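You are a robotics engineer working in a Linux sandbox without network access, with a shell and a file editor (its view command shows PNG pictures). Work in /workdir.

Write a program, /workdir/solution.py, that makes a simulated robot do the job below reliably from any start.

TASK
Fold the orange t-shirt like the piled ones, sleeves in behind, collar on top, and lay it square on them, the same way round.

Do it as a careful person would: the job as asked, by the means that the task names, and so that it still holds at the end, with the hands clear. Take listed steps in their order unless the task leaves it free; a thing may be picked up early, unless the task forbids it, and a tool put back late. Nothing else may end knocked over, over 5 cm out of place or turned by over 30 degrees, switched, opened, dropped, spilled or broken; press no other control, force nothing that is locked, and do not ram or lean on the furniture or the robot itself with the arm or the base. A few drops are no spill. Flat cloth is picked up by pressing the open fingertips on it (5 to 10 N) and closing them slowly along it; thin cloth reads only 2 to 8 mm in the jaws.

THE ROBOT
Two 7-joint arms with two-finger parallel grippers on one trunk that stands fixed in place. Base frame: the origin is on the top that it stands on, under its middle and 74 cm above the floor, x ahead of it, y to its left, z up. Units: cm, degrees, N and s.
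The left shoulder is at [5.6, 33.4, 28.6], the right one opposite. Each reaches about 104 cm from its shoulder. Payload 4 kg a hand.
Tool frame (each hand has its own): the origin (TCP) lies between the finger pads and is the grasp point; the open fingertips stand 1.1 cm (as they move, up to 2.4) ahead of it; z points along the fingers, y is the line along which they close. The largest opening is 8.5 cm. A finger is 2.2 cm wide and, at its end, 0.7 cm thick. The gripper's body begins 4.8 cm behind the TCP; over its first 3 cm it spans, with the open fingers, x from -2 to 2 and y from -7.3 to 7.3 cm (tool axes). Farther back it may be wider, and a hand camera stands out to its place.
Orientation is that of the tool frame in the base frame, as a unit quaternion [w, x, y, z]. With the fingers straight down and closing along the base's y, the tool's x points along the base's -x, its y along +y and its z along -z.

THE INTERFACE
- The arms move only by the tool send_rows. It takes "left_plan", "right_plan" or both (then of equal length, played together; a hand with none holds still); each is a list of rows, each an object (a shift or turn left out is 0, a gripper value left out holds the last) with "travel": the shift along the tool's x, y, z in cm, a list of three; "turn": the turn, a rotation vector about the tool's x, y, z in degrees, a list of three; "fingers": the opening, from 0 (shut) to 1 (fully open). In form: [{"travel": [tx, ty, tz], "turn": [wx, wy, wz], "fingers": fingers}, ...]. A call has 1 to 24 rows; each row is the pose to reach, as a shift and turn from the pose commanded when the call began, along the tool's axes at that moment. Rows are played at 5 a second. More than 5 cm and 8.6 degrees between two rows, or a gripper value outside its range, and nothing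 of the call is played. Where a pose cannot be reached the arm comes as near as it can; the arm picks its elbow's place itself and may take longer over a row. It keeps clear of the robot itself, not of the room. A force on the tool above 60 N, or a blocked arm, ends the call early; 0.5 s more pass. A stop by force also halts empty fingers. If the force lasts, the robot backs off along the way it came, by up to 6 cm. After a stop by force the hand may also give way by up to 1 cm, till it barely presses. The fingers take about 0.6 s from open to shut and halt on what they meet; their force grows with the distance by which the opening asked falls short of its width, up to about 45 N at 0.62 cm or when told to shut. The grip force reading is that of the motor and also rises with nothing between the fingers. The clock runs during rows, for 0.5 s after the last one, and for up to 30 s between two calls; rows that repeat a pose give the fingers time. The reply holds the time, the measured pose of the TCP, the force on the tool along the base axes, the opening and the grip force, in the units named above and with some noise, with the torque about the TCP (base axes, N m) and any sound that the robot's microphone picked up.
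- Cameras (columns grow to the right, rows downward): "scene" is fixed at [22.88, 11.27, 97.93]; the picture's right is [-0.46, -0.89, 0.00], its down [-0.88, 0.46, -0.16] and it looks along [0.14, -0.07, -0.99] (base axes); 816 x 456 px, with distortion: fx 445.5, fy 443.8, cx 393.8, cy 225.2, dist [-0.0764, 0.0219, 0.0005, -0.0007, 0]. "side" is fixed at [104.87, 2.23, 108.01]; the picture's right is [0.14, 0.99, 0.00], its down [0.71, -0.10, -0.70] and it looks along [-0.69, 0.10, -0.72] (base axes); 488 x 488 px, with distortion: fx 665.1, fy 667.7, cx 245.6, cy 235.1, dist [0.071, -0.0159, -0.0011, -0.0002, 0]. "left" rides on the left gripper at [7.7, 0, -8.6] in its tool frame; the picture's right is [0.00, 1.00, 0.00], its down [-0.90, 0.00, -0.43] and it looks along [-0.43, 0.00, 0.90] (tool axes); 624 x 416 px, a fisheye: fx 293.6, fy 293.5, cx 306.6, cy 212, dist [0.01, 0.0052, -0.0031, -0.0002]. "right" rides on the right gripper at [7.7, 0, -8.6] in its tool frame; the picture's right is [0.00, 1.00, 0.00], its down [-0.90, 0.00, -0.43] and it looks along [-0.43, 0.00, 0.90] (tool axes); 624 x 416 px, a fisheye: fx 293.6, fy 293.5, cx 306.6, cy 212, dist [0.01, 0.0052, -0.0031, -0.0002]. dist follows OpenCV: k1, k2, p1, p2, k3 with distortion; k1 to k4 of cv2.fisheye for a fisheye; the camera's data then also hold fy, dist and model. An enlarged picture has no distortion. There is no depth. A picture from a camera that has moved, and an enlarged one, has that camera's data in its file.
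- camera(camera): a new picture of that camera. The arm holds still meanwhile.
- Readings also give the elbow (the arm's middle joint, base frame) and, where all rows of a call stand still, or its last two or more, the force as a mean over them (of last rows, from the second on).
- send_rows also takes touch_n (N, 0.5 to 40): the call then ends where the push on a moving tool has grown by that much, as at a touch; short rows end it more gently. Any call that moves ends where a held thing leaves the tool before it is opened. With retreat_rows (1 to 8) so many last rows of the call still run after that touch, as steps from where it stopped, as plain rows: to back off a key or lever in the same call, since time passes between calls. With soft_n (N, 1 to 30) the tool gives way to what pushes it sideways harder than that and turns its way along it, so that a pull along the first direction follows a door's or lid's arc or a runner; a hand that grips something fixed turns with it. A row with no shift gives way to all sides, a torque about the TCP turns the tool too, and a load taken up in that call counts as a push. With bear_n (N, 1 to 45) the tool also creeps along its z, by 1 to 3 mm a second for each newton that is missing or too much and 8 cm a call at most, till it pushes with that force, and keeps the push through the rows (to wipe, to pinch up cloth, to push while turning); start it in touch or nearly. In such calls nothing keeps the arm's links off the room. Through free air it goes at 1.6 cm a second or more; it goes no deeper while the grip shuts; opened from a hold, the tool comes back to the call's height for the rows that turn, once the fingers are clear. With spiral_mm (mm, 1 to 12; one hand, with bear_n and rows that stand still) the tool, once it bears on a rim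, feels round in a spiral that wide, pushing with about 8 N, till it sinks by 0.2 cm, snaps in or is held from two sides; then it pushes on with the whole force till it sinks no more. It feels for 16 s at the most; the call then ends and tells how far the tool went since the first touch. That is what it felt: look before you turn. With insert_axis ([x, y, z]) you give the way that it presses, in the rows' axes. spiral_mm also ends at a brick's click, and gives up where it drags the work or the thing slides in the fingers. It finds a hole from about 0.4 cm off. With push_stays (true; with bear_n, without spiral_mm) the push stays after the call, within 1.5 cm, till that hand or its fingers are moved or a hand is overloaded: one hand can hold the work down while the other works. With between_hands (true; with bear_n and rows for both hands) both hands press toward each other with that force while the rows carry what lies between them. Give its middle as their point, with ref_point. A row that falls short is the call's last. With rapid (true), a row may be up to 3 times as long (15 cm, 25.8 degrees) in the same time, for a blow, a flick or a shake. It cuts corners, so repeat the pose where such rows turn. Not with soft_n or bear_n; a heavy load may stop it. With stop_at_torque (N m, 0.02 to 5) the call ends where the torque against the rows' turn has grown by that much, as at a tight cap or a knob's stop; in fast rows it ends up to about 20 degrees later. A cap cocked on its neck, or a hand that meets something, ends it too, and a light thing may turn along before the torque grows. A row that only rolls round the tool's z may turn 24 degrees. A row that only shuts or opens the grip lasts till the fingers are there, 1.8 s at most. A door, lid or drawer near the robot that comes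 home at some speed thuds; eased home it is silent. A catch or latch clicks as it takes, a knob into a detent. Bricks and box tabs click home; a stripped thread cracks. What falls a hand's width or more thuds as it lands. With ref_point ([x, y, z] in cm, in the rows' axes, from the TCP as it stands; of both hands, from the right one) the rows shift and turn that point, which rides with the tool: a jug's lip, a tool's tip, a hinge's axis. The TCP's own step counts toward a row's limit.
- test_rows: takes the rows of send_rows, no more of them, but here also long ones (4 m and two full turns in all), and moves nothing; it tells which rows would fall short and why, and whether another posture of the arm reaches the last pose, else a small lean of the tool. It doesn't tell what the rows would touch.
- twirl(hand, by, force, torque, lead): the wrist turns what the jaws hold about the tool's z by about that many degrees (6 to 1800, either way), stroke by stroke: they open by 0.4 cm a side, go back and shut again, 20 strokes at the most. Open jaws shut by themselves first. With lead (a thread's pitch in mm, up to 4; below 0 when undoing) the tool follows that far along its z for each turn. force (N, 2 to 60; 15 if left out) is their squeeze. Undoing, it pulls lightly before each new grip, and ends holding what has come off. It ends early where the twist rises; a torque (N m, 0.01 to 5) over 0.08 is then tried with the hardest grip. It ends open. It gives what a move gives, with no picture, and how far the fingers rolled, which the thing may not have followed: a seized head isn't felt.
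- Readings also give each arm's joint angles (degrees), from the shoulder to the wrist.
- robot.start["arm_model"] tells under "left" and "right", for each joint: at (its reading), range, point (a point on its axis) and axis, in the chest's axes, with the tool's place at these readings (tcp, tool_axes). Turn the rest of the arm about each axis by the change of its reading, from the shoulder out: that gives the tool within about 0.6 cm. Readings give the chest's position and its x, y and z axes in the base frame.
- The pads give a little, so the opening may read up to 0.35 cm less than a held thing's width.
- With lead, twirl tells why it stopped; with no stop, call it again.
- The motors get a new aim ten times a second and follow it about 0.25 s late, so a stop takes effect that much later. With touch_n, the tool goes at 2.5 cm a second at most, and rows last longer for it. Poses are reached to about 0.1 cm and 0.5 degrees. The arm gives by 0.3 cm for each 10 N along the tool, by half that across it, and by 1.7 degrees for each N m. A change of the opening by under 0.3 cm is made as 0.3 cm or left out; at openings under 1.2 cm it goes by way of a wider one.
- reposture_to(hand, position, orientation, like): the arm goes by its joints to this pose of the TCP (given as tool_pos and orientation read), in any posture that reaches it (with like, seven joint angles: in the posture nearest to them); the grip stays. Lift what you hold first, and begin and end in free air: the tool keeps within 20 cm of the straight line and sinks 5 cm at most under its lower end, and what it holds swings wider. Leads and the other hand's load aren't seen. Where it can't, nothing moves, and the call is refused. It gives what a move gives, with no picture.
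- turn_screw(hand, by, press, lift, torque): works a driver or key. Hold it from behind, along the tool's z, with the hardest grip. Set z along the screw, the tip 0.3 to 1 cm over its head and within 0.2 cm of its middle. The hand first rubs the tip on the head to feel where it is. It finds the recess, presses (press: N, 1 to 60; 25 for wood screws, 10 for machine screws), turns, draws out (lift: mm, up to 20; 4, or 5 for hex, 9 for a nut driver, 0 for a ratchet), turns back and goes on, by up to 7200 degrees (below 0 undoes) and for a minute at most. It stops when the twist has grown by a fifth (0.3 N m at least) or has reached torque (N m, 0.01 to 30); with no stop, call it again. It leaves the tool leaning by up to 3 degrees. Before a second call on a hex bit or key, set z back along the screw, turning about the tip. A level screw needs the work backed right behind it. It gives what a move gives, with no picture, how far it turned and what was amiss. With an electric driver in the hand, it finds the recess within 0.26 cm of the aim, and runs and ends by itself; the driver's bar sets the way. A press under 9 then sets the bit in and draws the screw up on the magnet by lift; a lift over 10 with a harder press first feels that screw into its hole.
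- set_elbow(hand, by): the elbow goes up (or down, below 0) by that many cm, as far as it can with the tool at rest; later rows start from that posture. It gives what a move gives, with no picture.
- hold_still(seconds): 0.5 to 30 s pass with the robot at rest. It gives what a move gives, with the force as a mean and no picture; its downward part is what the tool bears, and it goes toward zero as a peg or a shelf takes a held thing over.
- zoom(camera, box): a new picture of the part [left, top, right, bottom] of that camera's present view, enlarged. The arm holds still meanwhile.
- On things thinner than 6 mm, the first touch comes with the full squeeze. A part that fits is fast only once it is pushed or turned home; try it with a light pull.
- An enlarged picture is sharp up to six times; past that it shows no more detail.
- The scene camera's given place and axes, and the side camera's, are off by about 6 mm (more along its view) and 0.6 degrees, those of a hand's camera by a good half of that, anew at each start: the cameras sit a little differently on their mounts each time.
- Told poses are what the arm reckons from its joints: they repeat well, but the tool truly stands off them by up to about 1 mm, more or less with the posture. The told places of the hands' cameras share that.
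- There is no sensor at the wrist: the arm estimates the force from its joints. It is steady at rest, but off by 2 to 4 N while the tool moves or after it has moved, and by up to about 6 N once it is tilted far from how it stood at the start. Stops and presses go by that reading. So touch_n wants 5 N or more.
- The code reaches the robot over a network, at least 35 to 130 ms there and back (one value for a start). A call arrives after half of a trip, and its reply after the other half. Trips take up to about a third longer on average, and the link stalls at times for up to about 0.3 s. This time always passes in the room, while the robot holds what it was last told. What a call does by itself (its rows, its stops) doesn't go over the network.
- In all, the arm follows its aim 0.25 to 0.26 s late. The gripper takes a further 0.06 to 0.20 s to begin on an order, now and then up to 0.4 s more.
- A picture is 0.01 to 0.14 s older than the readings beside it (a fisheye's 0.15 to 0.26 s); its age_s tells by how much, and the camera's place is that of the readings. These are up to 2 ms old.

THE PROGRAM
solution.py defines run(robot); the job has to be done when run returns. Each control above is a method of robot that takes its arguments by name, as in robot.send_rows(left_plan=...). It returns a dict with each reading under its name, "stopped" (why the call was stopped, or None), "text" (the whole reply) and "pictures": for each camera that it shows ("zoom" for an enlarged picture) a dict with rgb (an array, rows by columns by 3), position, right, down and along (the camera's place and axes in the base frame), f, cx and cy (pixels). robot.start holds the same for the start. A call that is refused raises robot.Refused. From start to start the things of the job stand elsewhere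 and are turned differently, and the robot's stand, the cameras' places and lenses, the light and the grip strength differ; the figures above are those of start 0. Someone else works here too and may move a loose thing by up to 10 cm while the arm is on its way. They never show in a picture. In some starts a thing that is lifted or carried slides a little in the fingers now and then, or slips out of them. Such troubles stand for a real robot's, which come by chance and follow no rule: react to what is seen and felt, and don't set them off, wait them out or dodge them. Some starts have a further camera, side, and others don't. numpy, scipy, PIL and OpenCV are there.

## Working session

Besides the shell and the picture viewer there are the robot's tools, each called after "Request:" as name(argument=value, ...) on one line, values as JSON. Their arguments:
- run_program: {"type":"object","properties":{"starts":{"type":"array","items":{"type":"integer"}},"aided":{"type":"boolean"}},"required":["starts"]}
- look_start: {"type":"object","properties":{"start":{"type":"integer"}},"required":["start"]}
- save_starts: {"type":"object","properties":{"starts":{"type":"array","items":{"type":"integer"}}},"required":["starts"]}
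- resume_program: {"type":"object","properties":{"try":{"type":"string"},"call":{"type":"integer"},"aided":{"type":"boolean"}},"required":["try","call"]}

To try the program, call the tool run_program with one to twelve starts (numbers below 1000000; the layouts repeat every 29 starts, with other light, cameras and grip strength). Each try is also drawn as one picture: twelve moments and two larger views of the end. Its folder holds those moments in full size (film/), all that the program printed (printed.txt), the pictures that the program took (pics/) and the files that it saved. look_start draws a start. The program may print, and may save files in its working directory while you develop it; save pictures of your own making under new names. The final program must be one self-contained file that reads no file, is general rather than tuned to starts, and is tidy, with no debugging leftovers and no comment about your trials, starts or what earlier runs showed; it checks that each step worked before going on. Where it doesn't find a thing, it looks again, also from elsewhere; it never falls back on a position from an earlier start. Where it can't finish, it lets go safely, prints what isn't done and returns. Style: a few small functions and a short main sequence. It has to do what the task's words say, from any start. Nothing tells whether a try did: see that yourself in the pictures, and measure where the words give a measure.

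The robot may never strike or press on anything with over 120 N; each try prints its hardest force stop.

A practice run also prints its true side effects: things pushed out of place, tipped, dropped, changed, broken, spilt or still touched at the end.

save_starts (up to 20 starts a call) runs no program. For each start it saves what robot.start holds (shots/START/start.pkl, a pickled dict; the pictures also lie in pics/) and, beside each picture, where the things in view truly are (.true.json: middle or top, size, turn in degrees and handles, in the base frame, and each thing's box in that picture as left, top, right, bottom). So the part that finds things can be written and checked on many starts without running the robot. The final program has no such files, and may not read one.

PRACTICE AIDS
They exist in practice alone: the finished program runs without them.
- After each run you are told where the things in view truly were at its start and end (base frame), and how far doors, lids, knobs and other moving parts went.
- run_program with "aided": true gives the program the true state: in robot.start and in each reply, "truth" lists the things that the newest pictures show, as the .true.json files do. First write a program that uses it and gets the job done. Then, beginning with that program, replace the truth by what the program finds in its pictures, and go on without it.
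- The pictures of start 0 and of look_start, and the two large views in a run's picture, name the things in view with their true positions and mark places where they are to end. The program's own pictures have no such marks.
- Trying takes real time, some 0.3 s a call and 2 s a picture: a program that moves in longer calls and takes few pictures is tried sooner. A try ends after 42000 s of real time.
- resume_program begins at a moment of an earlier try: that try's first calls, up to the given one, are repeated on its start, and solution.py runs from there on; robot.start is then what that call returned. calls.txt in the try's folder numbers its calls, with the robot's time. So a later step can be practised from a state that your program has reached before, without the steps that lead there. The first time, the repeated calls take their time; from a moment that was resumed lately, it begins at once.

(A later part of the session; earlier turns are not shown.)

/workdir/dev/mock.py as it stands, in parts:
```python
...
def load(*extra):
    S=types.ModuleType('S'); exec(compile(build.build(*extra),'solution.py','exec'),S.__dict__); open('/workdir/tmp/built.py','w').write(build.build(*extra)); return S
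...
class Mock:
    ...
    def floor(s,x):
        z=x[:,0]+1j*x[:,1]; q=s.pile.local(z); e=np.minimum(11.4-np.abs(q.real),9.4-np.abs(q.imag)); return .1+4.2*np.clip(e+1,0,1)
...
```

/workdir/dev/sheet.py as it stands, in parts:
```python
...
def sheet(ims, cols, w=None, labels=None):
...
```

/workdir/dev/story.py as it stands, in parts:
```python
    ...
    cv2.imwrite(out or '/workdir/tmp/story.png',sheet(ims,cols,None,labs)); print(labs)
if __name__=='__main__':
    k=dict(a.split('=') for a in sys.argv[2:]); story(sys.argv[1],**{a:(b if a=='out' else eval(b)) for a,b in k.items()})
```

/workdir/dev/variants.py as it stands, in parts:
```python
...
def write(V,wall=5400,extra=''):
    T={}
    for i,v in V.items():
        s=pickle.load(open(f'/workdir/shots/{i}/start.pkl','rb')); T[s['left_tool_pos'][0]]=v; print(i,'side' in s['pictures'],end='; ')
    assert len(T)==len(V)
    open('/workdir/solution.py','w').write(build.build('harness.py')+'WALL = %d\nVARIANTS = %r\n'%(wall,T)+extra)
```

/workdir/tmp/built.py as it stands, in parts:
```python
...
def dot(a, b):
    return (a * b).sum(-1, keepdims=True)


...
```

View /workdir/tmp/a.png

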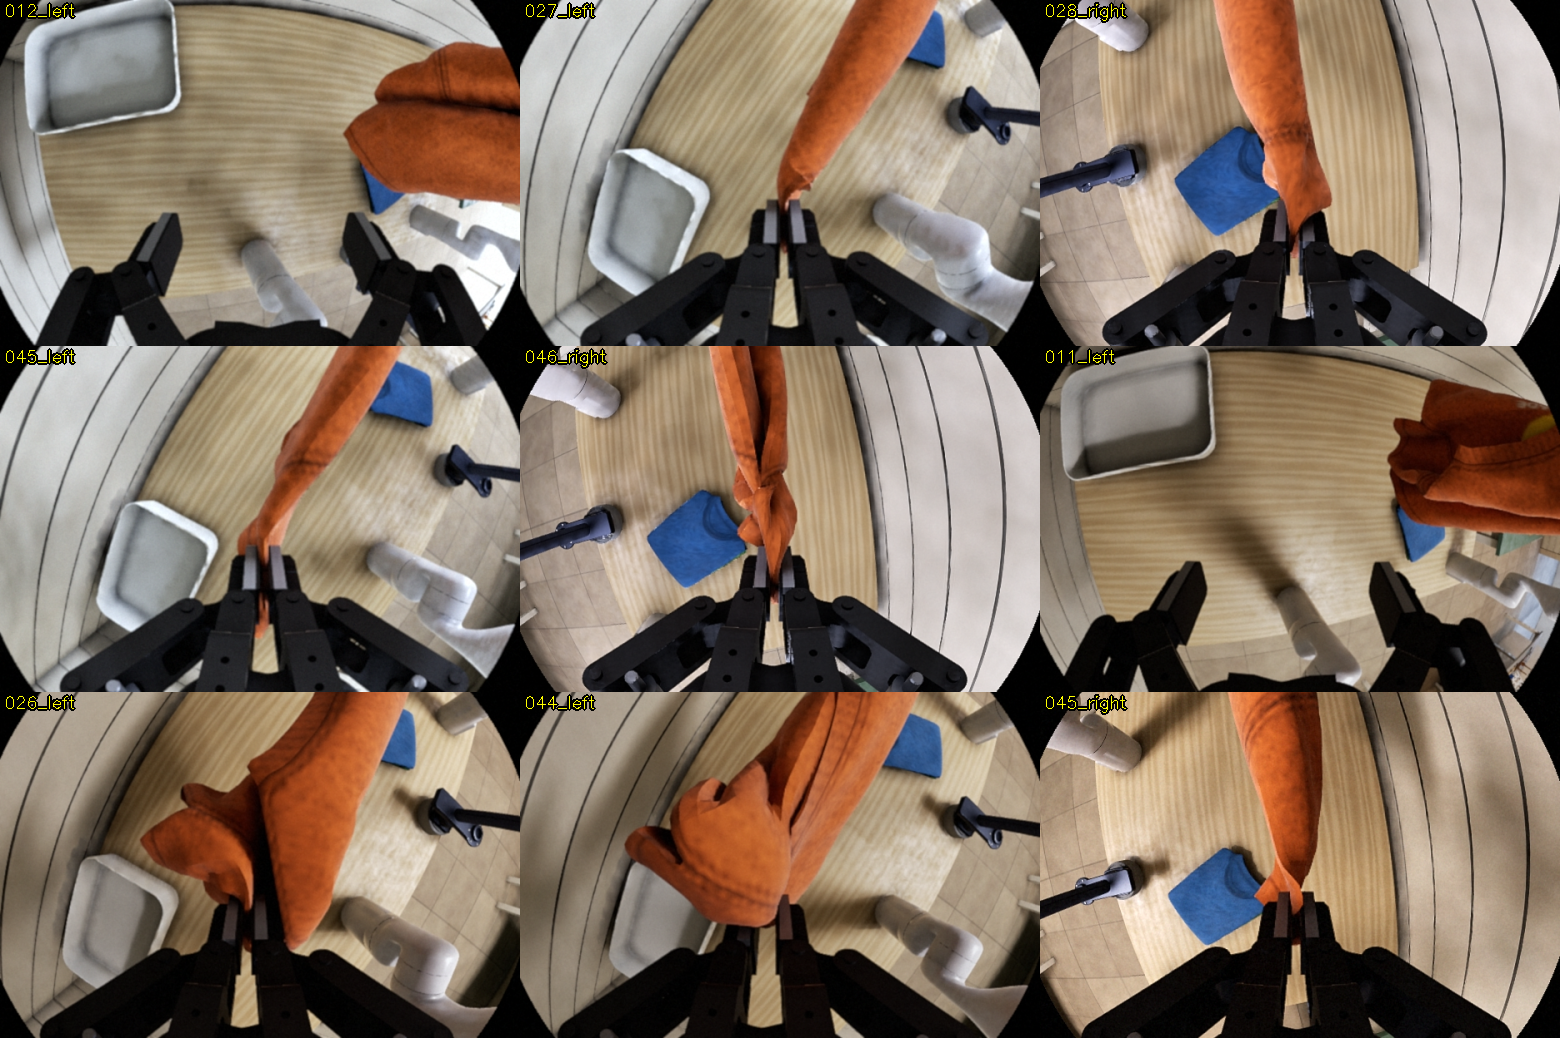

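View /workdir/tmp/b.png

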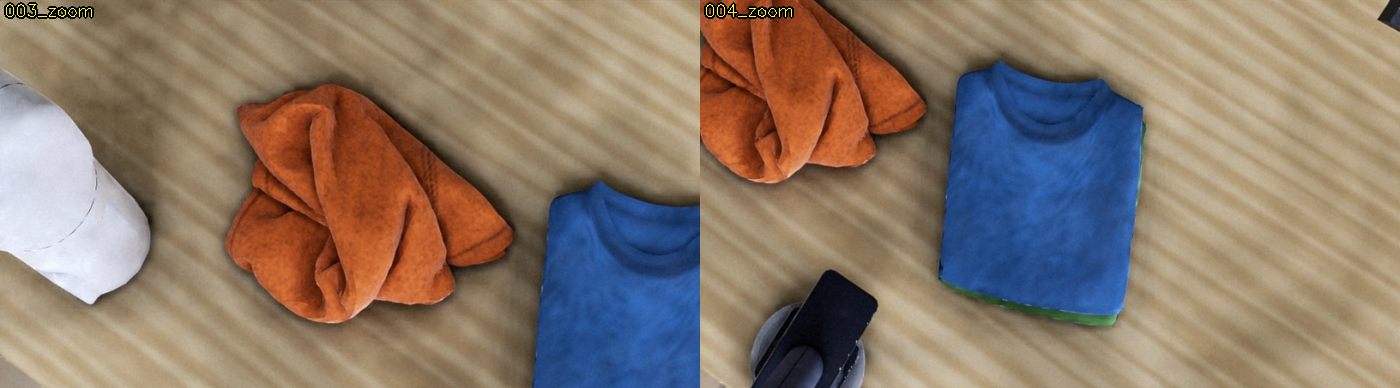

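```bash
cd /workdir; sed -n '1,3p;12,16p' runs/013_start12/calls.txt | cut -c1-420; wc runs/013_start12/calls.txt; cat shots/12/pics/000_scene.true.json | python3 -c "
import json,sys
for t in json.load(sys.stdin)['things']: print(t)"; for s in 5 20 9 24 10; do echo $s; grep -E 'press_and_close.*ff(2[0-9]|[3-9]|1[0-9]) ' runs/013_start$s/log.txt | sed -E 's/ q\[[^]]*\]//g; s/!!.*//; s/ [lr] \[[^]]*\]//g; s/\/pinch\/press_and_close//' | tr '\n' ';'; echo; done
```

```text
1 7.7 s reposture_to
2 15.2 s reposture_to
3 15.2 s camera
12 28.2 s send_rows
13 30.8 s send_rows
14 37.0 s send_rows
15 37.1 s camera
16 37.1 s camera
 130  520 2551 runs/013_start12/calls.txt
{'name': 'orange t-shirt', 'centre': [17.5, 6.9, 2.6], 'corners': [[28.7, -0.7, 0.7], [19.3, 18.2, 0.8], [6.0, 8.8, 0.5], [12.5, -1.8, 3.1]], 'top_z': 7.3, 'own_corners': [[19.4, 6.5, 0.1], [15.2, 11.7, 0.1], [12.5, 15.0, 0.5], [25.1, 0.6, 0.1]], 'lies_open': 0.24, 'neck': [15.9, 18.3, 0.1], 'box': [431, 232, 540, 371]}
{'name': 'white laundry tub', 'centre': [57.0, 57.0, 5.0], 'size': [34.0, 24.0, 10.0], 'yaw': -87.0, 'tilt': 0, 'foot_top_z': [0.0, 10.0], 'box': [-5, 225, 240, 455]}
{'name': 'folded blue t-shirt', 'centre': [25.6, -15.6, 3.1], 'size': [18.9, 22.9, 2.1], 'yaw': -75.0, 'tilt': 0, 'foot_top_z': [2.1, 4.2], 'box': [463, 142, 588, 245]}
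{'name': 'folded green t-shirt', 'centre': [25.8, -15.8, 1.0], 'size': [18.9, 22.9, 2.1], 'yaw': -78.0, 'tilt': 0, 'foot_top_z': [-0.2, 2.2], 'box': [469, 187, 589, 250]}
5
13 t35.7 w357 draw_out  | F[1,2,2] w0.64 ff10 ;29 t65.9 w1061 open_out  | F[1,-0,2] w0.36 ff30 | F[1,-0,6] w0.68 ff17 ;44 t100.6 w2117 draw_out  | F[7,1,4] w0.64 ff14 ;61 t140.2 w2949 open_out  | F[2,-0,3] w0.44 ff30 | F[-0,-1,5] w0.4 ff11 ;78 t176.1 w3623 spread  | F[1,2,4] w0.36 ff7 | F[1,-1,4] w0.4 ff5 ;95 t213.9 w4330 spread  | F[1,0,3] w0.4 ff7 | F[0,-1,4] w0.48 ff6 ;113 t247.2 w4880 fold_over  | F[0,1,4] w0.28 ff8 | F[2,-2,2] w0.32 ff6 ;
20
30 t74.6 w1458 open_out  | F[-0,-1,3] w0.35 ff11 | F[0,0,2] w0.49 ff44 ;47 t107.0 w2242 spread  | F[0,-1,4] w0.23 ff12 | F[1,-2,2] w0.32 ff10 ;63 t145.3 w2855 spread  | F[1,-1,3] w0.23 ff14 | F[-0,-1,3] w0.35 ff44 ;81 t179.4 w3667 fold_over  | F[1,0,4] w0.23 ff17 | F[1,0,3] w0.41 ff14 ;94 t203.2 w4178 fold_over  | F[1,1,3] w0.32 ff17 | F[-0,-0,0] w0.29 ff44 ;
9
13 t36.0 w370 draw_out  | F[1,2,1] w0.6 ff22 ;30 t79.3 w1447 open_out  | F[0,2,3] w0.64 ff10 | F[1,-1,4] w0.36 ff11 ;47 t111.9 w2052 spread  | F[-0,1,2] w0.44 ff6 | F[1,-1,2] w0.0 ff33 ;61 t159.1 w2877 draw_out  | F[2,-1,3] w0.4 ff12 ;78 t193.6 w3534 open_out  | F[1,1,1] w0.48 ff13 | F[-0,-2,1] w0.36 ff12 ;95 t229.1 w4266 spread  | F[-2,2,1] w0.36 ff12 | F[-1,0,2] w0.2 ff9 ;109 t258.1 w4716 spread  | F[-2,1,1] w0.4 ff10 | F[-1,-1,4] w0.16 ff40 ;
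24
13 t34.6 w355 draw_out  | F[1,1,7] w0.68 ff13 ;30 t67.0 w1223 open_out  | F[1,-0,4] w0.6 ff10 | F[0,-0,7] w0.64 ff16 ;45 t97.8 w1930 draw_out  | F[1,2,7] w0.48 ff8 ;62 t134.1 w2693 open_out  | F[-1,0,5] w0.52 ff8 | F[-1,2,6] w0.64 ff16 ;107 t240.9 w5178 draw_out  | F[2,0,8] w0.4 ff12 ;
10
13 t34.9 w389 draw_out  | F[-3,-2,7] w0.72 ff16 ;30 t69.0 w1302 open_out  | F[-2,2,3] w0.4 ff6 | F[-2,-2,4] w0.65 ff19 ;49 t113.7 w2093 draw_out  | F[-2,0,3] w0.2 ff29 ;66 t152.3 w2812 open_out  | F[-2,3,4] w0.49 ff29 | F[1,-1,-1] w0.43 ff29 ;83 t186.6 w3452 spread  | F[-2,2,2] w0.36 ff10 | F[1,0,3] w0.29 ff8 ;99 t219.1 w4108 spread  | F[1,2,4] w0.4 ff11 | F[1,-1,2] w0.43 ff4 ;113 t250.4 w4664 draw_out  | F[-1,2,5] w0.43 ff9 ;
```

```bash
mkdir -p /workdir/dev && cd /workdir && cat > dev/jit.py <<'E'
"""Tiny Python-subset -> x86-64/AVX2 compiler. Floats are 4 doubles (scalars broadcast); arrays are baked in."""
import ast,ctypes,mmap,struct,numpy as np
IR=[0,1,2,6,7,8,9,10]  # rax rcx rdx rsi rdi r8 r9 r10 ; r11 scratch
class C:
    def __init__(s,src,env):
        s.env=env; s.b=bytearray(); s.slot={}; s.ty={}; s.lab={}; s.fix=[]; s.n=0; s.loops=[]
        s.K=np.zeros((512,4)); s.kmap={}; s.S=np.zeros((1030,4)); s.base=(s.S.ctypes.data+63)//64*64
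        s.e(0x53,0x55); s.movi(3,s.base); s.movi(5,s.K.ctypes.data)
        s.block(ast.parse(src).body); s.e(0xC5,0xF8,0x77,0x5D,0x5B,0xC3)
        for p,l in s.fix: s.b[p:p+4]=struct.pack('<i',s.lab[l]-p-4)
        s.m=mmap.mmap(-1,len(s.b)+16,prot=7); s.m.write(bytes(s.b)); s.f=ctypes.CFUNCTYPE(None)(ctypes.addressof(ctypes.c_char.from_buffer(s.m)))
    def __call__(s): s.f()
    def e(s,*a): s.b+=bytes(a)
    def new(s): s.n+=1; return s.n
    def at(s,l): s.lab[l]=len(s.b)
    def jmp(s,l,cc=None): s.e(0xE9) if cc is None else s.e(0x0F,0x80+cc); s.fix.append((len(s.b),l)); s.e(0,0,0,0)
    def movi(s,r,v): s.e(0x48|r>>3,0xB8|r&7); s.b+=struct.pack('<q',v)
    def modrm(s,r,m):
        if isinstance(m,int): s.e(0xC0|(r&7)<<3|m&7)
        elif len(m)==2: s.e(0x80|(r&7)<<3|m[0]&7); s.b+=struct.pack('<i',m[1])
        else: s.e(0x84|(r&7)<<3,m[3]<<6|(m[2]&7)<<3|m[0]&7); s.b+=struct.pack('<i',m[1])
    def xb(s,m): return (0,m>>3) if isinstance(m,int) else (m[2]>>3 if len(m)>2 else 0,m[0]>>3)
    def iop(s,op,r,m,w=1): x,b=s.xb(m); s.e(0x40|w<<3|(r>>3)<<2|x<<1|b,*op); s.modrm(r,m)
    def vop(s,op,r,a,m,mm=1,pp=1,L=1,w=0,imm=None):
        assert r<16; x,b=s.xb(m); s.e(0xC4,(~(r>>3)&1)<<7|(~x&1)<<6|(~b&1)<<5|mm,w<<7|(~a&15)<<3|L<<2|pp,op); s.modrm(r,m)
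        if imm is not None: s.e(imm)
    def const(s,v):
        v=tuple(np.broadcast_to(v,4).tolist()); k=s.kmap.setdefault(repr(v),len(s.kmap)); s.K[k]=v; return (5,32*k)
    def var(s,n): return (3,32*s.slot.setdefault(n,len(s.slot)))
    def lit(s,n):
        if isinstance(n,ast.Constant): return n.value
        if isinstance(n,ast.Name) and n.id not in s.ty and isinstance(s.env.get(n.id),(int,float)): return s.env[n.id]
    def type(s,n):
        if s.lit(n) is not None: return 'i' if isinstance(s.lit(n),int) else 'v'
        if isinstance(n,ast.Name): return s.ty[n.id]
        if isinstance(n,ast.BinOp): return 'i' if s.type(n.left)==s.type(n.right)=='i' and not isinstance(n.op,ast.Div) else 'v'
        if isinstance(n,ast.UnaryOp): return s.type(n.operand)
        if isinstance(n,ast.Subscript): return 'i' if s.env[n.value.id].dtype==np.int32 else 'v'
        return 'i' if n.func.id=='int' else 'v'
    def addr(s,n,k):
        a=s.env[n.value.id]; s.I(n.slice,k); r=IR[k]; sc=2 if a.dtype==np.int32 else 3
        vec=a.dtype!=np.int32 and a.ndim==2
        if vec: assert a.shape[1]==4; s.iop([0xC1],4,r); s.e(2)
        s.movi(11,a.ctypes.data); return (11,0,r,sc),vec
    def I(s,n,k):
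        r=IR[k]; assert s.type(n)=='i',ast.unparse(n)
        if s.lit(n) is not None: s.iop([0xC7],0,r); s.b+=struct.pack('<i',s.lit(n))
        elif isinstance(n,ast.Name): s.iop([0x8B],r,s.var(n.id))
        elif isinstance(n,ast.UnaryOp): s.I(n.operand,k); s.iop([0xF7],3,r)
        elif isinstance(n,ast.BinOp): s.I(n.left,k); s.I(n.right,k+1); s.iop({ast.Add:[3],ast.Sub:[0x2B],ast.Mult:[0x0F,0xAF],ast.BitAnd:[0x23]}[type(n.op)],r,IR[k+1])
        elif isinstance(n,ast.Subscript): s.iop([0x63],r,s.addr(n,k)[0])
        else: s.V(n.args[0],12,k); s.vop(0x2C,r,0,12,pp=3,L=0,w=1)
    def operand(s,n,r,k):
        if s.lit(n) is not None: return s.const(float(s.lit(n)))
        if isinstance(n,ast.Name) and s.type(n)=='v': return s.var(n.id)
        s.V(n,r,k); return r
    def perm(s,r,m,imm): s.vop(1,r,0,m,mm=3,w=1,imm=imm)
    def V(s,n,r,k=0):
        if s.lit(n) is not None or isinstance(n,ast.Name) and s.type(n)=='v': s.vop(0x10,r,0,s.operand(n,r,k))
        elif s.type(n)=='i': s.I(n,k); s.vop(0x57,r,r,r); s.vop(0x2A,r,r,IR[k],pp=3,L=0,w=1); s.perm(r,r,0)
        elif isinstance(n,ast.UnaryOp): s.V(n.operand,r,k); s.vop(0x57,r,r,s.const(-0.0))
        elif isinstance(n,ast.BinOp): s.V(n.left,r,k); s.vop({ast.Add:0x58,ast.Sub:0x5C,ast.Mult:0x59,ast.Div:0x5E}[type(n.op)],r,r,s.operand(n.right,r+1,k))
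        elif isinstance(n,ast.Subscript): m,vec=s.addr(n,k); s.vop(0x10,r,0,m) if vec else s.vop(0x19,r,0,m,mm=2)
        else:
            f,a=n.func.id,n.args; s.V(a[0],r,k)
            if f=='sqrt': s.vop(0x51,r,0,r)
            elif f=='abs': s.vop(0x10,r+1,0,s.const(-0.0)); s.vop(0x55,r,r+1,r)
            elif f in('min','max'):
                for b in a[1:]: s.vop(0x5D if f=='min' else 0x5F,r,r,s.operand(b,r+1,k))
            elif f in 'XYZW': s.perm(r,r,0x55*'XYZW'.index(f))
            elif f=='dot':
                s.vop(0x59,r,r,s.operand(a[1],r+1,k)); s.vop(5,r+1,0,r,mm=3,imm=5); s.vop(0x58,r,r,r+1); s.vop(6,r+1,r,r,mm=3,imm=1); s.vop(0x58,r,r,r+1)
            elif f=='cross':
                s.V(a[1],r+1,k); s.perm(r+2,r,0xC9); s.perm(r+3,r+1,0xC9); s.vop(0x59,r,r,r+3); s.vop(0x59,r+1,r+1,r+2); s.vop(0x5C,r,r,r+1); s.perm(r,r,0xC9)
            elif f=='vec':
                for j in (1,2): s.vop(0x0D,r,r,s.operand(a[j],r+1,k),mm=3,imm=1<<j)
                s.vop(0x0D,r,r,s.const(0.0),mm=3,imm=8)
            else: raise NameError(f)
    def cond(s,n,l,want):
        if isinstance(n,ast.UnaryOp): return s.cond(n.operand,l,not want)
        if isinstance(n,ast.BoolOp):
            if isinstance(n.op,ast.Or)==want:
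                for v in n.values: s.cond(v,l,want)
            else:
                k=s.new()
                for v in n.values[:-1]: s.cond(v,k,not want)
                s.cond(n.values[-1],l,want); s.at(k)
            return
        a,b,op=n.left,n.comparators[0],type(n.ops[0]).__name__; assert len(n.ops)==1
        if s.type(a)==s.type(b)=='i': s.I(a,0); s.I(b,1); s.iop([0x3B],0,1); cc=dict(Lt=12,GtE=13,LtE=14,Gt=15,Eq=4,NotEq=5)[op]
        else: s.V(a,0); s.vop(0x2E,0,0,s.operand(b,1,0),L=0); cc=dict(Lt=2,GtE=3,LtE=6,Gt=7,Eq=4,NotEq=5)[op]
        s.jmp(l,cc if want else cc^1)
    def assign(s,t,v):
        if isinstance(t,ast.Name):
            ty=s.type(v); ty=s.ty.setdefault(t.id,ty)
            if ty=='i': s.I(v,0); s.iop([0x89],0,s.var(t.id))
            else: s.V(v,0); s.vop(0x11,0,0,s.var(t.id))
        elif s.type(t)=='i': s.I(v,0); s.iop([0x89],0,s.addr(t,1)[0],0)
        else: s.V(v,0); m,vec=s.addr(t,0); s.vop(0x11,0,0,m) if vec else s.vop(0x11,0,0,m,pp=3,L=0)
    def block(s,body):
        for n in body:
            if isinstance(n,ast.Assign): s.assign(n.targets[0],n.value)
            elif isinstance(n,ast.AugAssign): s.assign(n.target,ast.BinOp(n.target,n.op,n.value))
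            elif isinstance(n,ast.If):
                a,b=s.new(),s.new(); s.cond(n.test,a,False); s.block(n.body)
                if n.orelse: s.jmp(b)
                s.at(a); s.block(n.orelse); s.at(b)
            elif isinstance(n,ast.For):
                A=n.iter.args; lo,hi=A if len(A)>1 else (ast.Constant(0),A[0]); top,nxt,end=s.new(),s.new(),s.new(); h=ast.Name('_h%d'%top)
                s.assign(n.target,lo); s.assign(h,hi); s.at(top); s.cond(ast.Compare(n.target,[ast.Lt()],[h]),end,False)
                s.loops.append((nxt,end)); s.block(n.body); s.loops.pop(); s.at(nxt); s.iop([0xFF],0,s.var(n.target.id)); s.jmp(top); s.at(end)
            elif isinstance(n,(ast.Continue,ast.Break)): s.jmp(s.loops[-1][isinstance(n,ast.Break)])
            else: raise SyntaxError(ast.unparse(n))
if __name__=='__main__':
    import time
    A=np.c_[np.random.rand(1000,3),np.zeros(1000)]; B=0*A; F=np.zeros(1000); J=np.random.permutation(1000).astype(np.int32); R=np.zeros(4,np.int32)
    c=C('''
for r in range(1000):
  for i in range(N):
    j=J[i]; a=A[i]; b=A[j]
    if X(a)>0.5 and not (j<10 or j==500): B[i]=cross(a,b)/sqrt(dot(a,a))+vec(1,2,i)
    else: B[i]=-abs(a-b)*max(Z(a),0.5)
    F[i]=dot(a,b); R[1]=int(Y(a)*100)+2*j
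''',dict(A=A,B=B,F=F,J=J,R=R,N=1000)); t=time.time(); c(); print(time.time()-t)
    a,b=A[:,:3],A[J,:3]; w=np.where(((a[:,0]>.5)&~((J<10)|(J==500)))[:,None],np.cross(a,b)/np.linalg.norm(a,axis=1)[:,None]+np.c_[np.ones(1000),np.full(1000,2),np.arange(1000)],-abs(a-b)*np.maximum(a[:,2:],.5))
    print(abs(w-B[:,:3]).max(),abs(F-(a*b).sum(1)).max(),R,int(a[-1,1]*100)+2*J[-1])
E
python3 dev/jit.py
```

```text
0.003804445266723633
0.0 0.0 [   0 1470    0    0] 1470
```

```bash
cd /workdir && cat > dev/cloth.py <<'E'
import numpy as np,cv2
from scipy.spatial import Delaunay
from scipy.spatial.transform import Rotation as Rot
from jit import C
xy=lambda z:np.stack([np.real(z),np.imag(z)],-1)
HALF=[-1.7,-1.4+2.6j,5.35j,-4.2+14j,-12.7+24.3j,-18.6+20.3j,-17.4+15.3j,-41.5+15.3j]
def mesh(h,kind):
    poly=np.array(HALF+list(np.conj(HALF[:0:-1]))); P=xy(poly).astype(np.float32); ins=lambda z:cv2.pointPolygonTest(P,(z.real,z.imag),True)
    b=np.concatenate([p+(q-p)*np.arange(n)/n for p,q in zip(poly,np.roll(poly,-1)) for n in [max(1,round(abs(q-p)/h))]])
    hy=30.6/round(30.6/h); hx=24.1/round(24.1/h); rng=np.random.default_rng(1)
    if kind=='grid': g=[complex(-41.5+i*hx,-15.3+j*hy+(1e-3*(i%2)*(-1)**j)) for i in range(40) for j in range(-10,40)]
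    else: g=[complex(-41.5+i*h*.866,-15.3+(j+.5*(i%2))*hy)+.12*h*complex(*rng.normal(size=2)) for i in range(40) for j in range(-10,40)]
    uv=np.r_[b,[z for z in g if ins(z)>.48*h]]; T=Delaunay(xy(uv)).simplices; T=np.array([t for t in T if ins(uv[t].mean())>.2])
    sg=((uv[T[:,1]]-uv[T[:,0]]).conj()*(uv[T[:,2]]-uv[T[:,0]])).imag; T[sg<0]=T[sg<0][:,::-1]
    return uv,T,np.abs(sg)/2
def contact(idx,w,d,dist):  # push points apart along d with friction
    return ''.join('    '+l+'\n' for l in [f'nr={d}/({dist}+1e-9); pen=min(TH-{dist},0.02)*KC','rel='+'+'.join(f'({a})*(Q[{i}]-P[{i}])' for i,a in zip(idx,w)),
      'rel=rel-nr*dot(rel,nr); u=nr*pen-rel*min(1.0,MUS*pen/(sqrt(dot(rel,rel))+1e-12))','u=u/('+'+'.join(f'({a})*({a})*IM[{i}]' for i,a in zip(idx,w))+')']+[f'Q[{i}]+=u*(({a})*IM[{i}])' for i,a in zip(idx,w)])
SEG='''d1=Q[b]-Q[a]; d2=Q[d]-Q[c]; r=Q[a]-Q[c]; aa=dot(d1,d1); ee=dot(d2,d2); ff=dot(d2,r); cc=dot(d1,r); bb=dot(d1,d2)
s=min(max((bb*ff-cc*ee)/(aa*ee-bb*bb+1e-6),0.0),1.0); t=min(max((bb*s+ff)/ee,0.0),1.0); s=min(max((bb*t-cc)/aa,0.0),1.0); g=r+d1*s-d2*t; dd=dot(g,g)'''
TRI='''d1=Q[c]-Q[b]; d2=Q[d]-Q[b]; r=Q[a]-Q[b]; aa=dot(d1,d1); ee=dot(d2,d2); bb=dot(d1,d2); cc=dot(d1,r); ff=dot(d2,r); dd=1.0/(aa*ee-bb*bb+1e-9)
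s=(ee*cc-bb*ff)*dd; t=(aa*ff-bb*cc)*dd; g=r-d1*s-d2*t; dd=dot(g,g)'''
ind=lambda t,n:''.join(' '*n+l+'\n' for l in t.strip('\n').split('\n'))
BROAD='''
for i in range(NT):
  p=(Q[T[3*i]]+Q[T[3*i+1]]+Q[T[3*i+2]])/3.0; TC[i]=p
for i in range(NE): EC[i]=(Q[E[2*i]]+Q[E[2*i+1]])*0.5
M=PAR[0]; n=0
for i in range(NT):
  p=TC[i]; R=TR[i]+M; R=R*R; b=T[3*i]; c=T[3*i+1]; d=T[3*i+2]
  for a in range(N):
    r=Q[a]-p
    if dot(r,r)<R and a!=b and a!=c and a!=d:
'''+ind(TRI,6)+'''
      lo=-0.05-(M-TH)/HH
      if dd<M*M and s>lo and t>lo and 1.0-s-t>lo and n<MAXC:
        VT[4*n]=a; VT[4*n+1]=b; VT[4*n+2]=c; VT[4*n+3]=d; n+=1
CN[0]=n; n=0
for i in range(NE):
  p=EC[i]; R=L[i]*0.5+M; a=E[2*i]; b=E[2*i+1]
  for j in range(i+1,NE):
    r=EC[j]-p; R2=R+L[j]*0.5
    if dot(r,r)<R2*R2:
      c=E[2*j]; d=E[2*j+1]
      if a!=c and a!=d and b!=c and b!=d:
'''+ind(SEG,8)+'''
        if dd<M*M and n<MAXC:
          EE[4*n]=a; EE[4*n+1]=b; EE[4*n+2]=c; EE[4*n+3]=d; n+=1
CN[1]=n
'''
STEP='''
for it in range(CN[2]):
  f=(it+1.0)/CN[2]
  for k in range(NH):
    a=H[4*k]; b=H[4*k+1]; c=H[4*k+2]; d=H[4*k+3]; w=HK[k]
    g=(Q[a]+V[a]*BD)*X(w)+(Q[b]+V[b]*BD)*Y(w)+(Q[c]+V[c]*BD)*Z(w)+(Q[d]+V[d]*BD)*W(w)
    F[a]-=g*X(w); F[b]-=g*Y(w); F[c]-=g*Z(w); F[d]-=g*W(w)
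  for i in range(N):
    v=V[i]; v=v+(F[i]*IM[i]-vec(0.0,0.0,981.0)-v*DRAG-NR[i]*(dot(NR[i],v)*AIR))*DT; F[i]=0.0; P[i]=Q[i]; Q[i]+=v*DT
  for k in range(NE):
    a=E[2*k]; b=E[2*k+1]; g=Q[a]-Q[b]; l=sqrt(dot(g,g))+1e-9; u=g*((L[k]-l)/(l*(IM[a]+IM[b])))
    if l<L[k]: u=u*KCOMP
    else: u=u*KS
    Q[a]+=u*IM[a]; Q[b]-=u*IM[b]
  for k in range(CN[0]):
    a=VT[4*k]; b=VT[4*k+1]; c=VT[4*k+2]; d=VT[4*k+3]
'''+ind(TRI,4)+'''
    if dd>TH*TH or s<0.0 or t<0.0 or s+t>1.0: continue
    dd=sqrt(dd)
'''+contact('abcd',['1.0','s+t-1.0','-s','-t'],'g','dd')+'''
  for k in range(CN[1]):
    a=EE[4*k]; b=EE[4*k+1]; c=EE[4*k+2]; d=EE[4*k+3]
'''+ind(SEG,4)+'''
    if dd>TH*TH: continue
    dd=sqrt(dd)
'''+contact('abcd',['1.0-s','s','t-1.0','-t'],'g','dd')+'''
  for k in range(CN[4]):
    j=BS[2*k]; o=6*BS[2*k+1]; a=SI[3*j]; b=SI[3*j+1]; c=SI[3*j+2]; w=SW[j]
    p=Q[a]*X(w)+Q[b]*Y(w)+Q[c]*Z(w); r=p-BOX[o]-BOX[o+5]*f; r=vec(dot(r,BOX[o+1]),dot(r,BOX[o+2]),dot(r,BOX[o+3])); hs=BOX[o+4]; rad=BR[BS[2*k+1]]
    g=r-max(min(r,hs),-hs); dd=sqrt(dot(g,g))
    if dd>rad or dd<1e-6: continue
    nr=(BOX[o+1]*X(g)+BOX[o+2]*Y(g)+BOX[o+3]*Z(g))/dd; pen=min(rad-dd,0.03)
    rel=p-P[a]*X(w)-P[b]*Y(w)-P[c]*Z(w)-BOX[o+5]/CN[2]; rel=rel-nr*dot(rel,nr)
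    u=(nr*pen-rel*min(1.0,BM[BS[2*k+1]]*pen/(sqrt(dot(rel,rel))+1e-12)))/dot(w,w); Q[a]+=u*X(w); Q[b]+=u*Y(w); Q[c]+=u*Z(w)
  for k in range(CN[3]):
    a=PI[3*k]; b=PI[3*k+1]; c=PI[3*k+2]; w=PW[k]
    u=(PA[k]+(PB[k]-PA[k])*f-Q[a]*X(w)-Q[b]*Y(w)-Q[c]*Z(w))*KP/dot(w,w); Q[a]+=u*X(w); Q[b]+=u*Y(w); Q[c]+=u*Z(w); PF[k]+=u
  for i in range(N):
    pen=FL[i]-Z(Q[i])
    if pen>0.0:
      rel=(Q[i]-P[i])*vec(1.0,1.0,0.0); Q[i]+=vec(0.0,0.0,pen)-rel*min(1.0,MUT*pen/(sqrt(dot(rel,rel))+1e-12))
    v=(Q[i]-P[i])/DT; V[i]=v*min(1.0,250.0/(sqrt(dot(v,v))+1e-9))
'''
RASTER='''
for k in range(NT):
  a=SP[T[3*k]]; b=SP[T[3*k+1]]; c=SP[T[3*k+2]]; lo=max(min(a,b,c),0.0); hi=min(max(a,b,c)+1.0,SZ[0]); ar=Z(cross(b-a,c-a))
  if abs(ar)<1e-9: continue
  for y in range(int(Y(lo)),int(Y(hi))):
    for x in range(int(X(lo)),int(X(hi))):
      p=vec(x,y,0.0); s=Z(cross(p-a,c-a))/ar; t=Z(cross(b-a,p-a))/ar
      if s>=0.0 and t>=0.0 and s+t<=1.0:
        z=Z(a+(b-a)*s+(c-a)*t); j=y*CN[5]+x
        if z>Z(IMG[j]): IMG[j]=vec(s,t,z); ID[j]=k
'''
DEF=dict(h=2.3,kind='hex',B=4.0,MUT=.6,MUS=.6,DRAG=1.0,AIR=3.0,KCOMP=.05,KS=1.0,KC=.5,KP=.7,TH=.38,DT=.0005,BD=.002,MUF=.6)
class Cloth:
    def __init__(s,**k):
        s.p=p={**DEF,**k}; s.uv,s.T,A=mesh(p['h'],p['kind']); T=s.T; n=len(s.uv); m=np.bincount(T.ravel(),np.repeat(A/3,3)); m=(m+m.mean())/2; ed={}
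        for t in T:
            for j in range(3): ed.setdefault(tuple(sorted((t[j],t[j-1]))),[]).append(t[j-2])
        s.E=E=np.array(list(ed)); H,K=[],[]; cot=lambda a,b:(a*np.conj(b)).real/abs((a*np.conj(b)).imag); s.m=m
        for (i,j),o in ed.items():
            if len(o)==2:
                x0,x1,x2,x3=s.uv[[i,j,*o]]; c1,c2,c3,c4=cot(x1-x0,x2-x0),cot(x1-x0,x3-x0),cot(x0-x1,x2-x1),cot(x0-x1,x3-x1)
                a=(abs(((x1-x0)*np.conj(x2-x0)).imag)+abs(((x1-x0)*np.conj(x3-x0)).imag))/2; H.append([i,j,*o]); K.append(np.array([c3+c4,c1+c2,-c1-c3,-c2-c4])*np.sqrt(981*p['B']/a))
        i32=lambda a:np.ascontiguousarray(a,np.int32).ravel(); z4=lambda n:np.zeros((n,4)); zi=lambda n:np.zeros(n,np.int32)
        SI=np.r_[np.repeat(np.arange(n)[:,None],3,1),E[:,[0,1,1]],E[:,[0,1,1]],T]; SW=np.r_[np.tile([1.,0,0,0],(n,1)),np.tile([1/3,2/3,0,0],(len(E),1)),np.tile([2/3,1/3,0,0],(len(E),1)),np.tile([1/3,1/3,1/3,0],(len(T),1))]
        s.SI,s.SW=SI,SW
        s.e=e=dict({a:float(b) for a,b in p.items() if a.isupper()},N=n,NT=len(T),NE=len(E),NH=len(H),MAXC=30000,HH=p['h']*.8,Q=z4(n),P=z4(n),V=z4(n),F=z4(n),NR=z4(n),IM=1/m,FL=np.full(n,.1),T=i32(T),E=i32(E),H=i32(H),HK=np.array(K),
            L=np.abs(s.uv[E[:,0]]-s.uv[E[:,1]]),TC=z4(len(T)),EC=z4(len(E)),TR=np.abs(s.uv[T]-s.uv[T].mean(1)[:,None]).max(1),VT=zi(120004),EE=zi(120004),CN=zi(8),PAR=np.zeros(4),
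            SI=i32(SI),SW=SW.copy(),BS=zi(40000),BOX=z4(6*20),BR=np.zeros(20),BM=np.zeros(20),PI=zi(900),PW=z4(300),PA=z4(300),PB=z4(300),PF=z4(300),SP=z4(n),SZ=z4(1),IMG=z4(720*720),ID=zi(720*720))
        s.broad,s.kernel,s.raster=C(BROAD,e),C(STEP,e),C(RASTER,e); s.x=e['Q'][:,:3]; s.v=e['V'][:,:3]; s.flat(0,1)
    def flat(s,origin,ahead,up=True): s.x[:]=np.c_[xy(origin+ahead*(s.uv if up else s.uv.conj())),np.full(len(s.uv),.1)]; s.v[:]=0
    def normals(s,x=None):
        X=(s.x if x is None else x)[s.T]; f=np.cross(X[:,1]-X[:,0],X[:,2]-X[:,0]); n=np.stack([np.bincount(s.T.ravel(),np.repeat(f[:,k],3)) for k in range(3)],1); return n/(np.linalg.norm(n,axis=1)[:,None]+1e-9),f
    def step(s,T,pins=None,boxes=(),floor=None):
        "pins: (idx n*3, w n*3, from, to); boxes: (centre, axes rows, half, shift, radius, mu, vertices only)"
        e=s.e; CN=e['CN']; CN[2]=round(T/s.p['DT']); CN[3]=0; s.k=getattr(s,'k',0)+1
        if s.k%3==1: e['NR'][:,:3]=s.normals()[0]
        dv=s.v-s.v.mean(0); e['PAR'][0]=s.p['TH']+min(.12+1.5*T*np.sqrt((dv*dv).sum(1).max()),.6); s.broad()
        if pins is not None:
            i,w,a,b=pins; CN[3]=n=len(i); e['PI'][:3*n]=i.ravel(); e['PW'][:n,:3]=w; e['PA'][:n,:3]=a; e['PB'][:n,:3]=b; e['PF'][:]=0
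        if floor is not None: e['FL'][:]=floor(s.x)
        n=0; pts=None; lo,hi=s.x.min(0),s.x.max(0)
        for k,(c,R,hs,sh,rad,mu,vonly) in enumerate(boxes):
            ext=np.abs(R).T@hs+rad+1.5
            if (c+ext<lo).any() or (c-ext>hi).any(): continue
            if not vonly and pts is None: pts=np.einsum('ijk,ij->ik',s.x[s.SI],s.SW[:,:3])
            j=np.flatnonzero((np.abs(((s.x if vonly else pts)-c)@R.T)<hs+rad+1.2).all(1)); e['BOX'][6*k:6*k+6,:3]=[c,*R,hs,sh]; e['BR'][k]=rad; e['BM'][k]=mu
            e['BS'][2*n:2*(n+len(j)):2]=j; e['BS'][2*n+1:2*(n+len(j)):2]=k; n+=len(j)
        CN[4]=n; s.kernel()
    def hits(s,p,d=(0,0,1)):
        "layers met by the vertical line through p, top first: (tri, bary, z)"
        X=s.x[s.T]; a=X[:,0,:2]; u=X[:,1,:2]-a; v=X[:,2,:2]-a; r=p[:2]-a; cr=lambda a,b:a[:,0]*b[:,1]-a[:,1]*b[:,0]; A=cr(u,v)+1e-12; b1=cr(r,v)/A; b2=cr(u,r)/A
        k=np.flatnonzero((b1>=0)&(b2>=0)&(b1+b2<=1)); W=np.c_[1-b1-b2,b1,b2][k]; z=(X[k,:,2]*W).sum(1); return [(k[j],W[j],z[j]) for j in np.argsort(-z)]
    def draw(s,sp,H,W,x=None):
        "rasterise screen points (col,row,nearness): mask, uv, normal (3), front?, position"
        e=s.e; x=s.x if x is None else x; e['SP'][:,:3]=sp; e['SZ'][0]=[W,H,0,0]; e['CN'][5]=W; e['IMG'][:H*W]=-1e9; e['ID'][:H*W]=-1; s.raster()
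        ID=e['ID'][:H*W]; m=ID>=0; k=ID[m]; b=e['IMG'][:H*W][m]; w=np.c_[1-b[:,0]-b[:,1],b[:,:2]]; t=s.T[k]; n,f=s.normals(x); S=sp[s.T]; ar=np.cross(S[:,1]-S[:,0],S[:,2]-S[:,0])[:,2]
        f=f/(np.linalg.norm(f,axis=1)[:,None]+1e-9); nn=np.einsum('ijk,ij->ik',n[t],w)+.6*f[k]
        return m.reshape(H,W),(s.uv[t]*w).sum(1),nn/np.linalg.norm(nn,axis=1)[:,None],ar[k]<0,np.einsum('ijk,ij->ik',x[t],w)
    def colours(s,uv,n,front,pos,shade=True):
        col=np.where(front[:,None],[215.,95,40],[190.,75,35]); col[front&(np.abs(uv+12)<3.8)]=(225,210,40)
        if shade:
            P=xy(np.array(HALF+list(np.conj(HALF[:0:-1])))); z=uv.real+1j*np.abs(uv.imag)
            col[(np.abs(z+.0-3.0)<8.2)|(uv.real<-40)|(((z-HALF[4])/(HALF[5]-HALF[4])).imag<.2)&(z.imag>17)]*=.72
            col*=(.55+.5*np.abs(n@[.45,.35,.82]))[:,None]
        return np.clip(col,0,255)
    def picture(s,centre=None,S=5,half=34,tilt=0,azim=0,extra=None,x=None):
        x=s.x if x is None else x; c=np.r_[(x.max(0)+x.min(0))[:2]/2,x[:,2].max()/2*bool(tilt)] if centre is None else np.r_[centre.real,centre.imag,x[:,2].max()/2*bool(tilt)]
        R=(Rot.from_euler('z',azim,degrees=True)*Rot.from_euler('y',-tilt,degrees=True)).as_matrix(); N=int(2*half*S)
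        def pr(p): q=(p-c)@R; return np.stack([N/2-S*q[...,1],N/2-S*q[...,0],q[...,2]],-1)
        im=np.full((N,N,3),(200,175,130),np.uint8)
        for X in range(-20,90,10):
            for Y in range(-80,81,10): cv2.circle(im,tuple(pr(np.array([X,Y,0]))[:2].astype(int).tolist()),1,(60,60,60),-1)
        for poly,col in (extra or []):
            if len(poly)>2: cv2.fillPoly(im,[pr(poly)[:,:2].astype(np.int32)],col)
        m,*a=s.draw(pr(x),N,N,x); im[m]=s.colours(*a); Z=np.full((N,N),-99.,np.float32); Z[m]=pr(a[3])[:,2]
        ao=np.clip(cv2.dilate(Z,np.ones((3,3)))-Z,0,1.2)*m; im=(im*(1-.55*ao/1.2)[...,None]).astype(np.uint8)
        for poly,col in (extra or []):
            if len(poly)==2: cv2.line(im,*[tuple(q) for q in pr(poly)[:,:2].astype(int).tolist()],col,3)
        return im[...,::-1].copy()
E
cat > tmp/c1.py <<'E'
import sys,time; sys.path.insert(0,'/workdir/dev')
from cloth import *; from sheet import sheet
ims=[]
for k in (dict(),dict(h=2.55,kind='grid'),dict(h=1.9,B=2)):
    c=Cloth(**k); c.flat(40,1); i=np.argmin(np.abs(c.uv-HALF[4])); p0=c.x[i].copy(); t=time.time()
    way=np.array([p0,p0+[0,-20,50],p0+[0,-20,50],p0+[0,30,1],p0+[0,30,1]]); T=[0,3,4,7,8]; f=lambda t:np.array([[np.interp(t,T,way[:,j]) for j in range(3)]])
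    for n in range(800):
        c.step(.01,(np.array([[i,i,i]]),np.array([[1.,0,0]]),f(n*.01),f(n*.01+.01)))
        if n in (150,390,799): ims.append(c.picture(tilt=60*(n<700)))
    print(len(c.uv),time.time()-t,c.e['CN'],np.abs(c.v).max()); ims.append(c.picture(tilt=60))
cv2.imwrite('/workdir/tmp/a.png',sheet(ims,4))
E
OMP_NUM_THREADS=1 python3 tmp/c1.py
```

```text
318 1.8623628616333008 [ 67 239  20   1   0 340   0   0] 0.31811850534957387
230 1.1309199333190918 [ 59 171  20   1   0 340   0   0] 0.9402331213195225
477 3.56892466545105 [105 459  20   1   0 340   0   0] 0.49169022271078333
```

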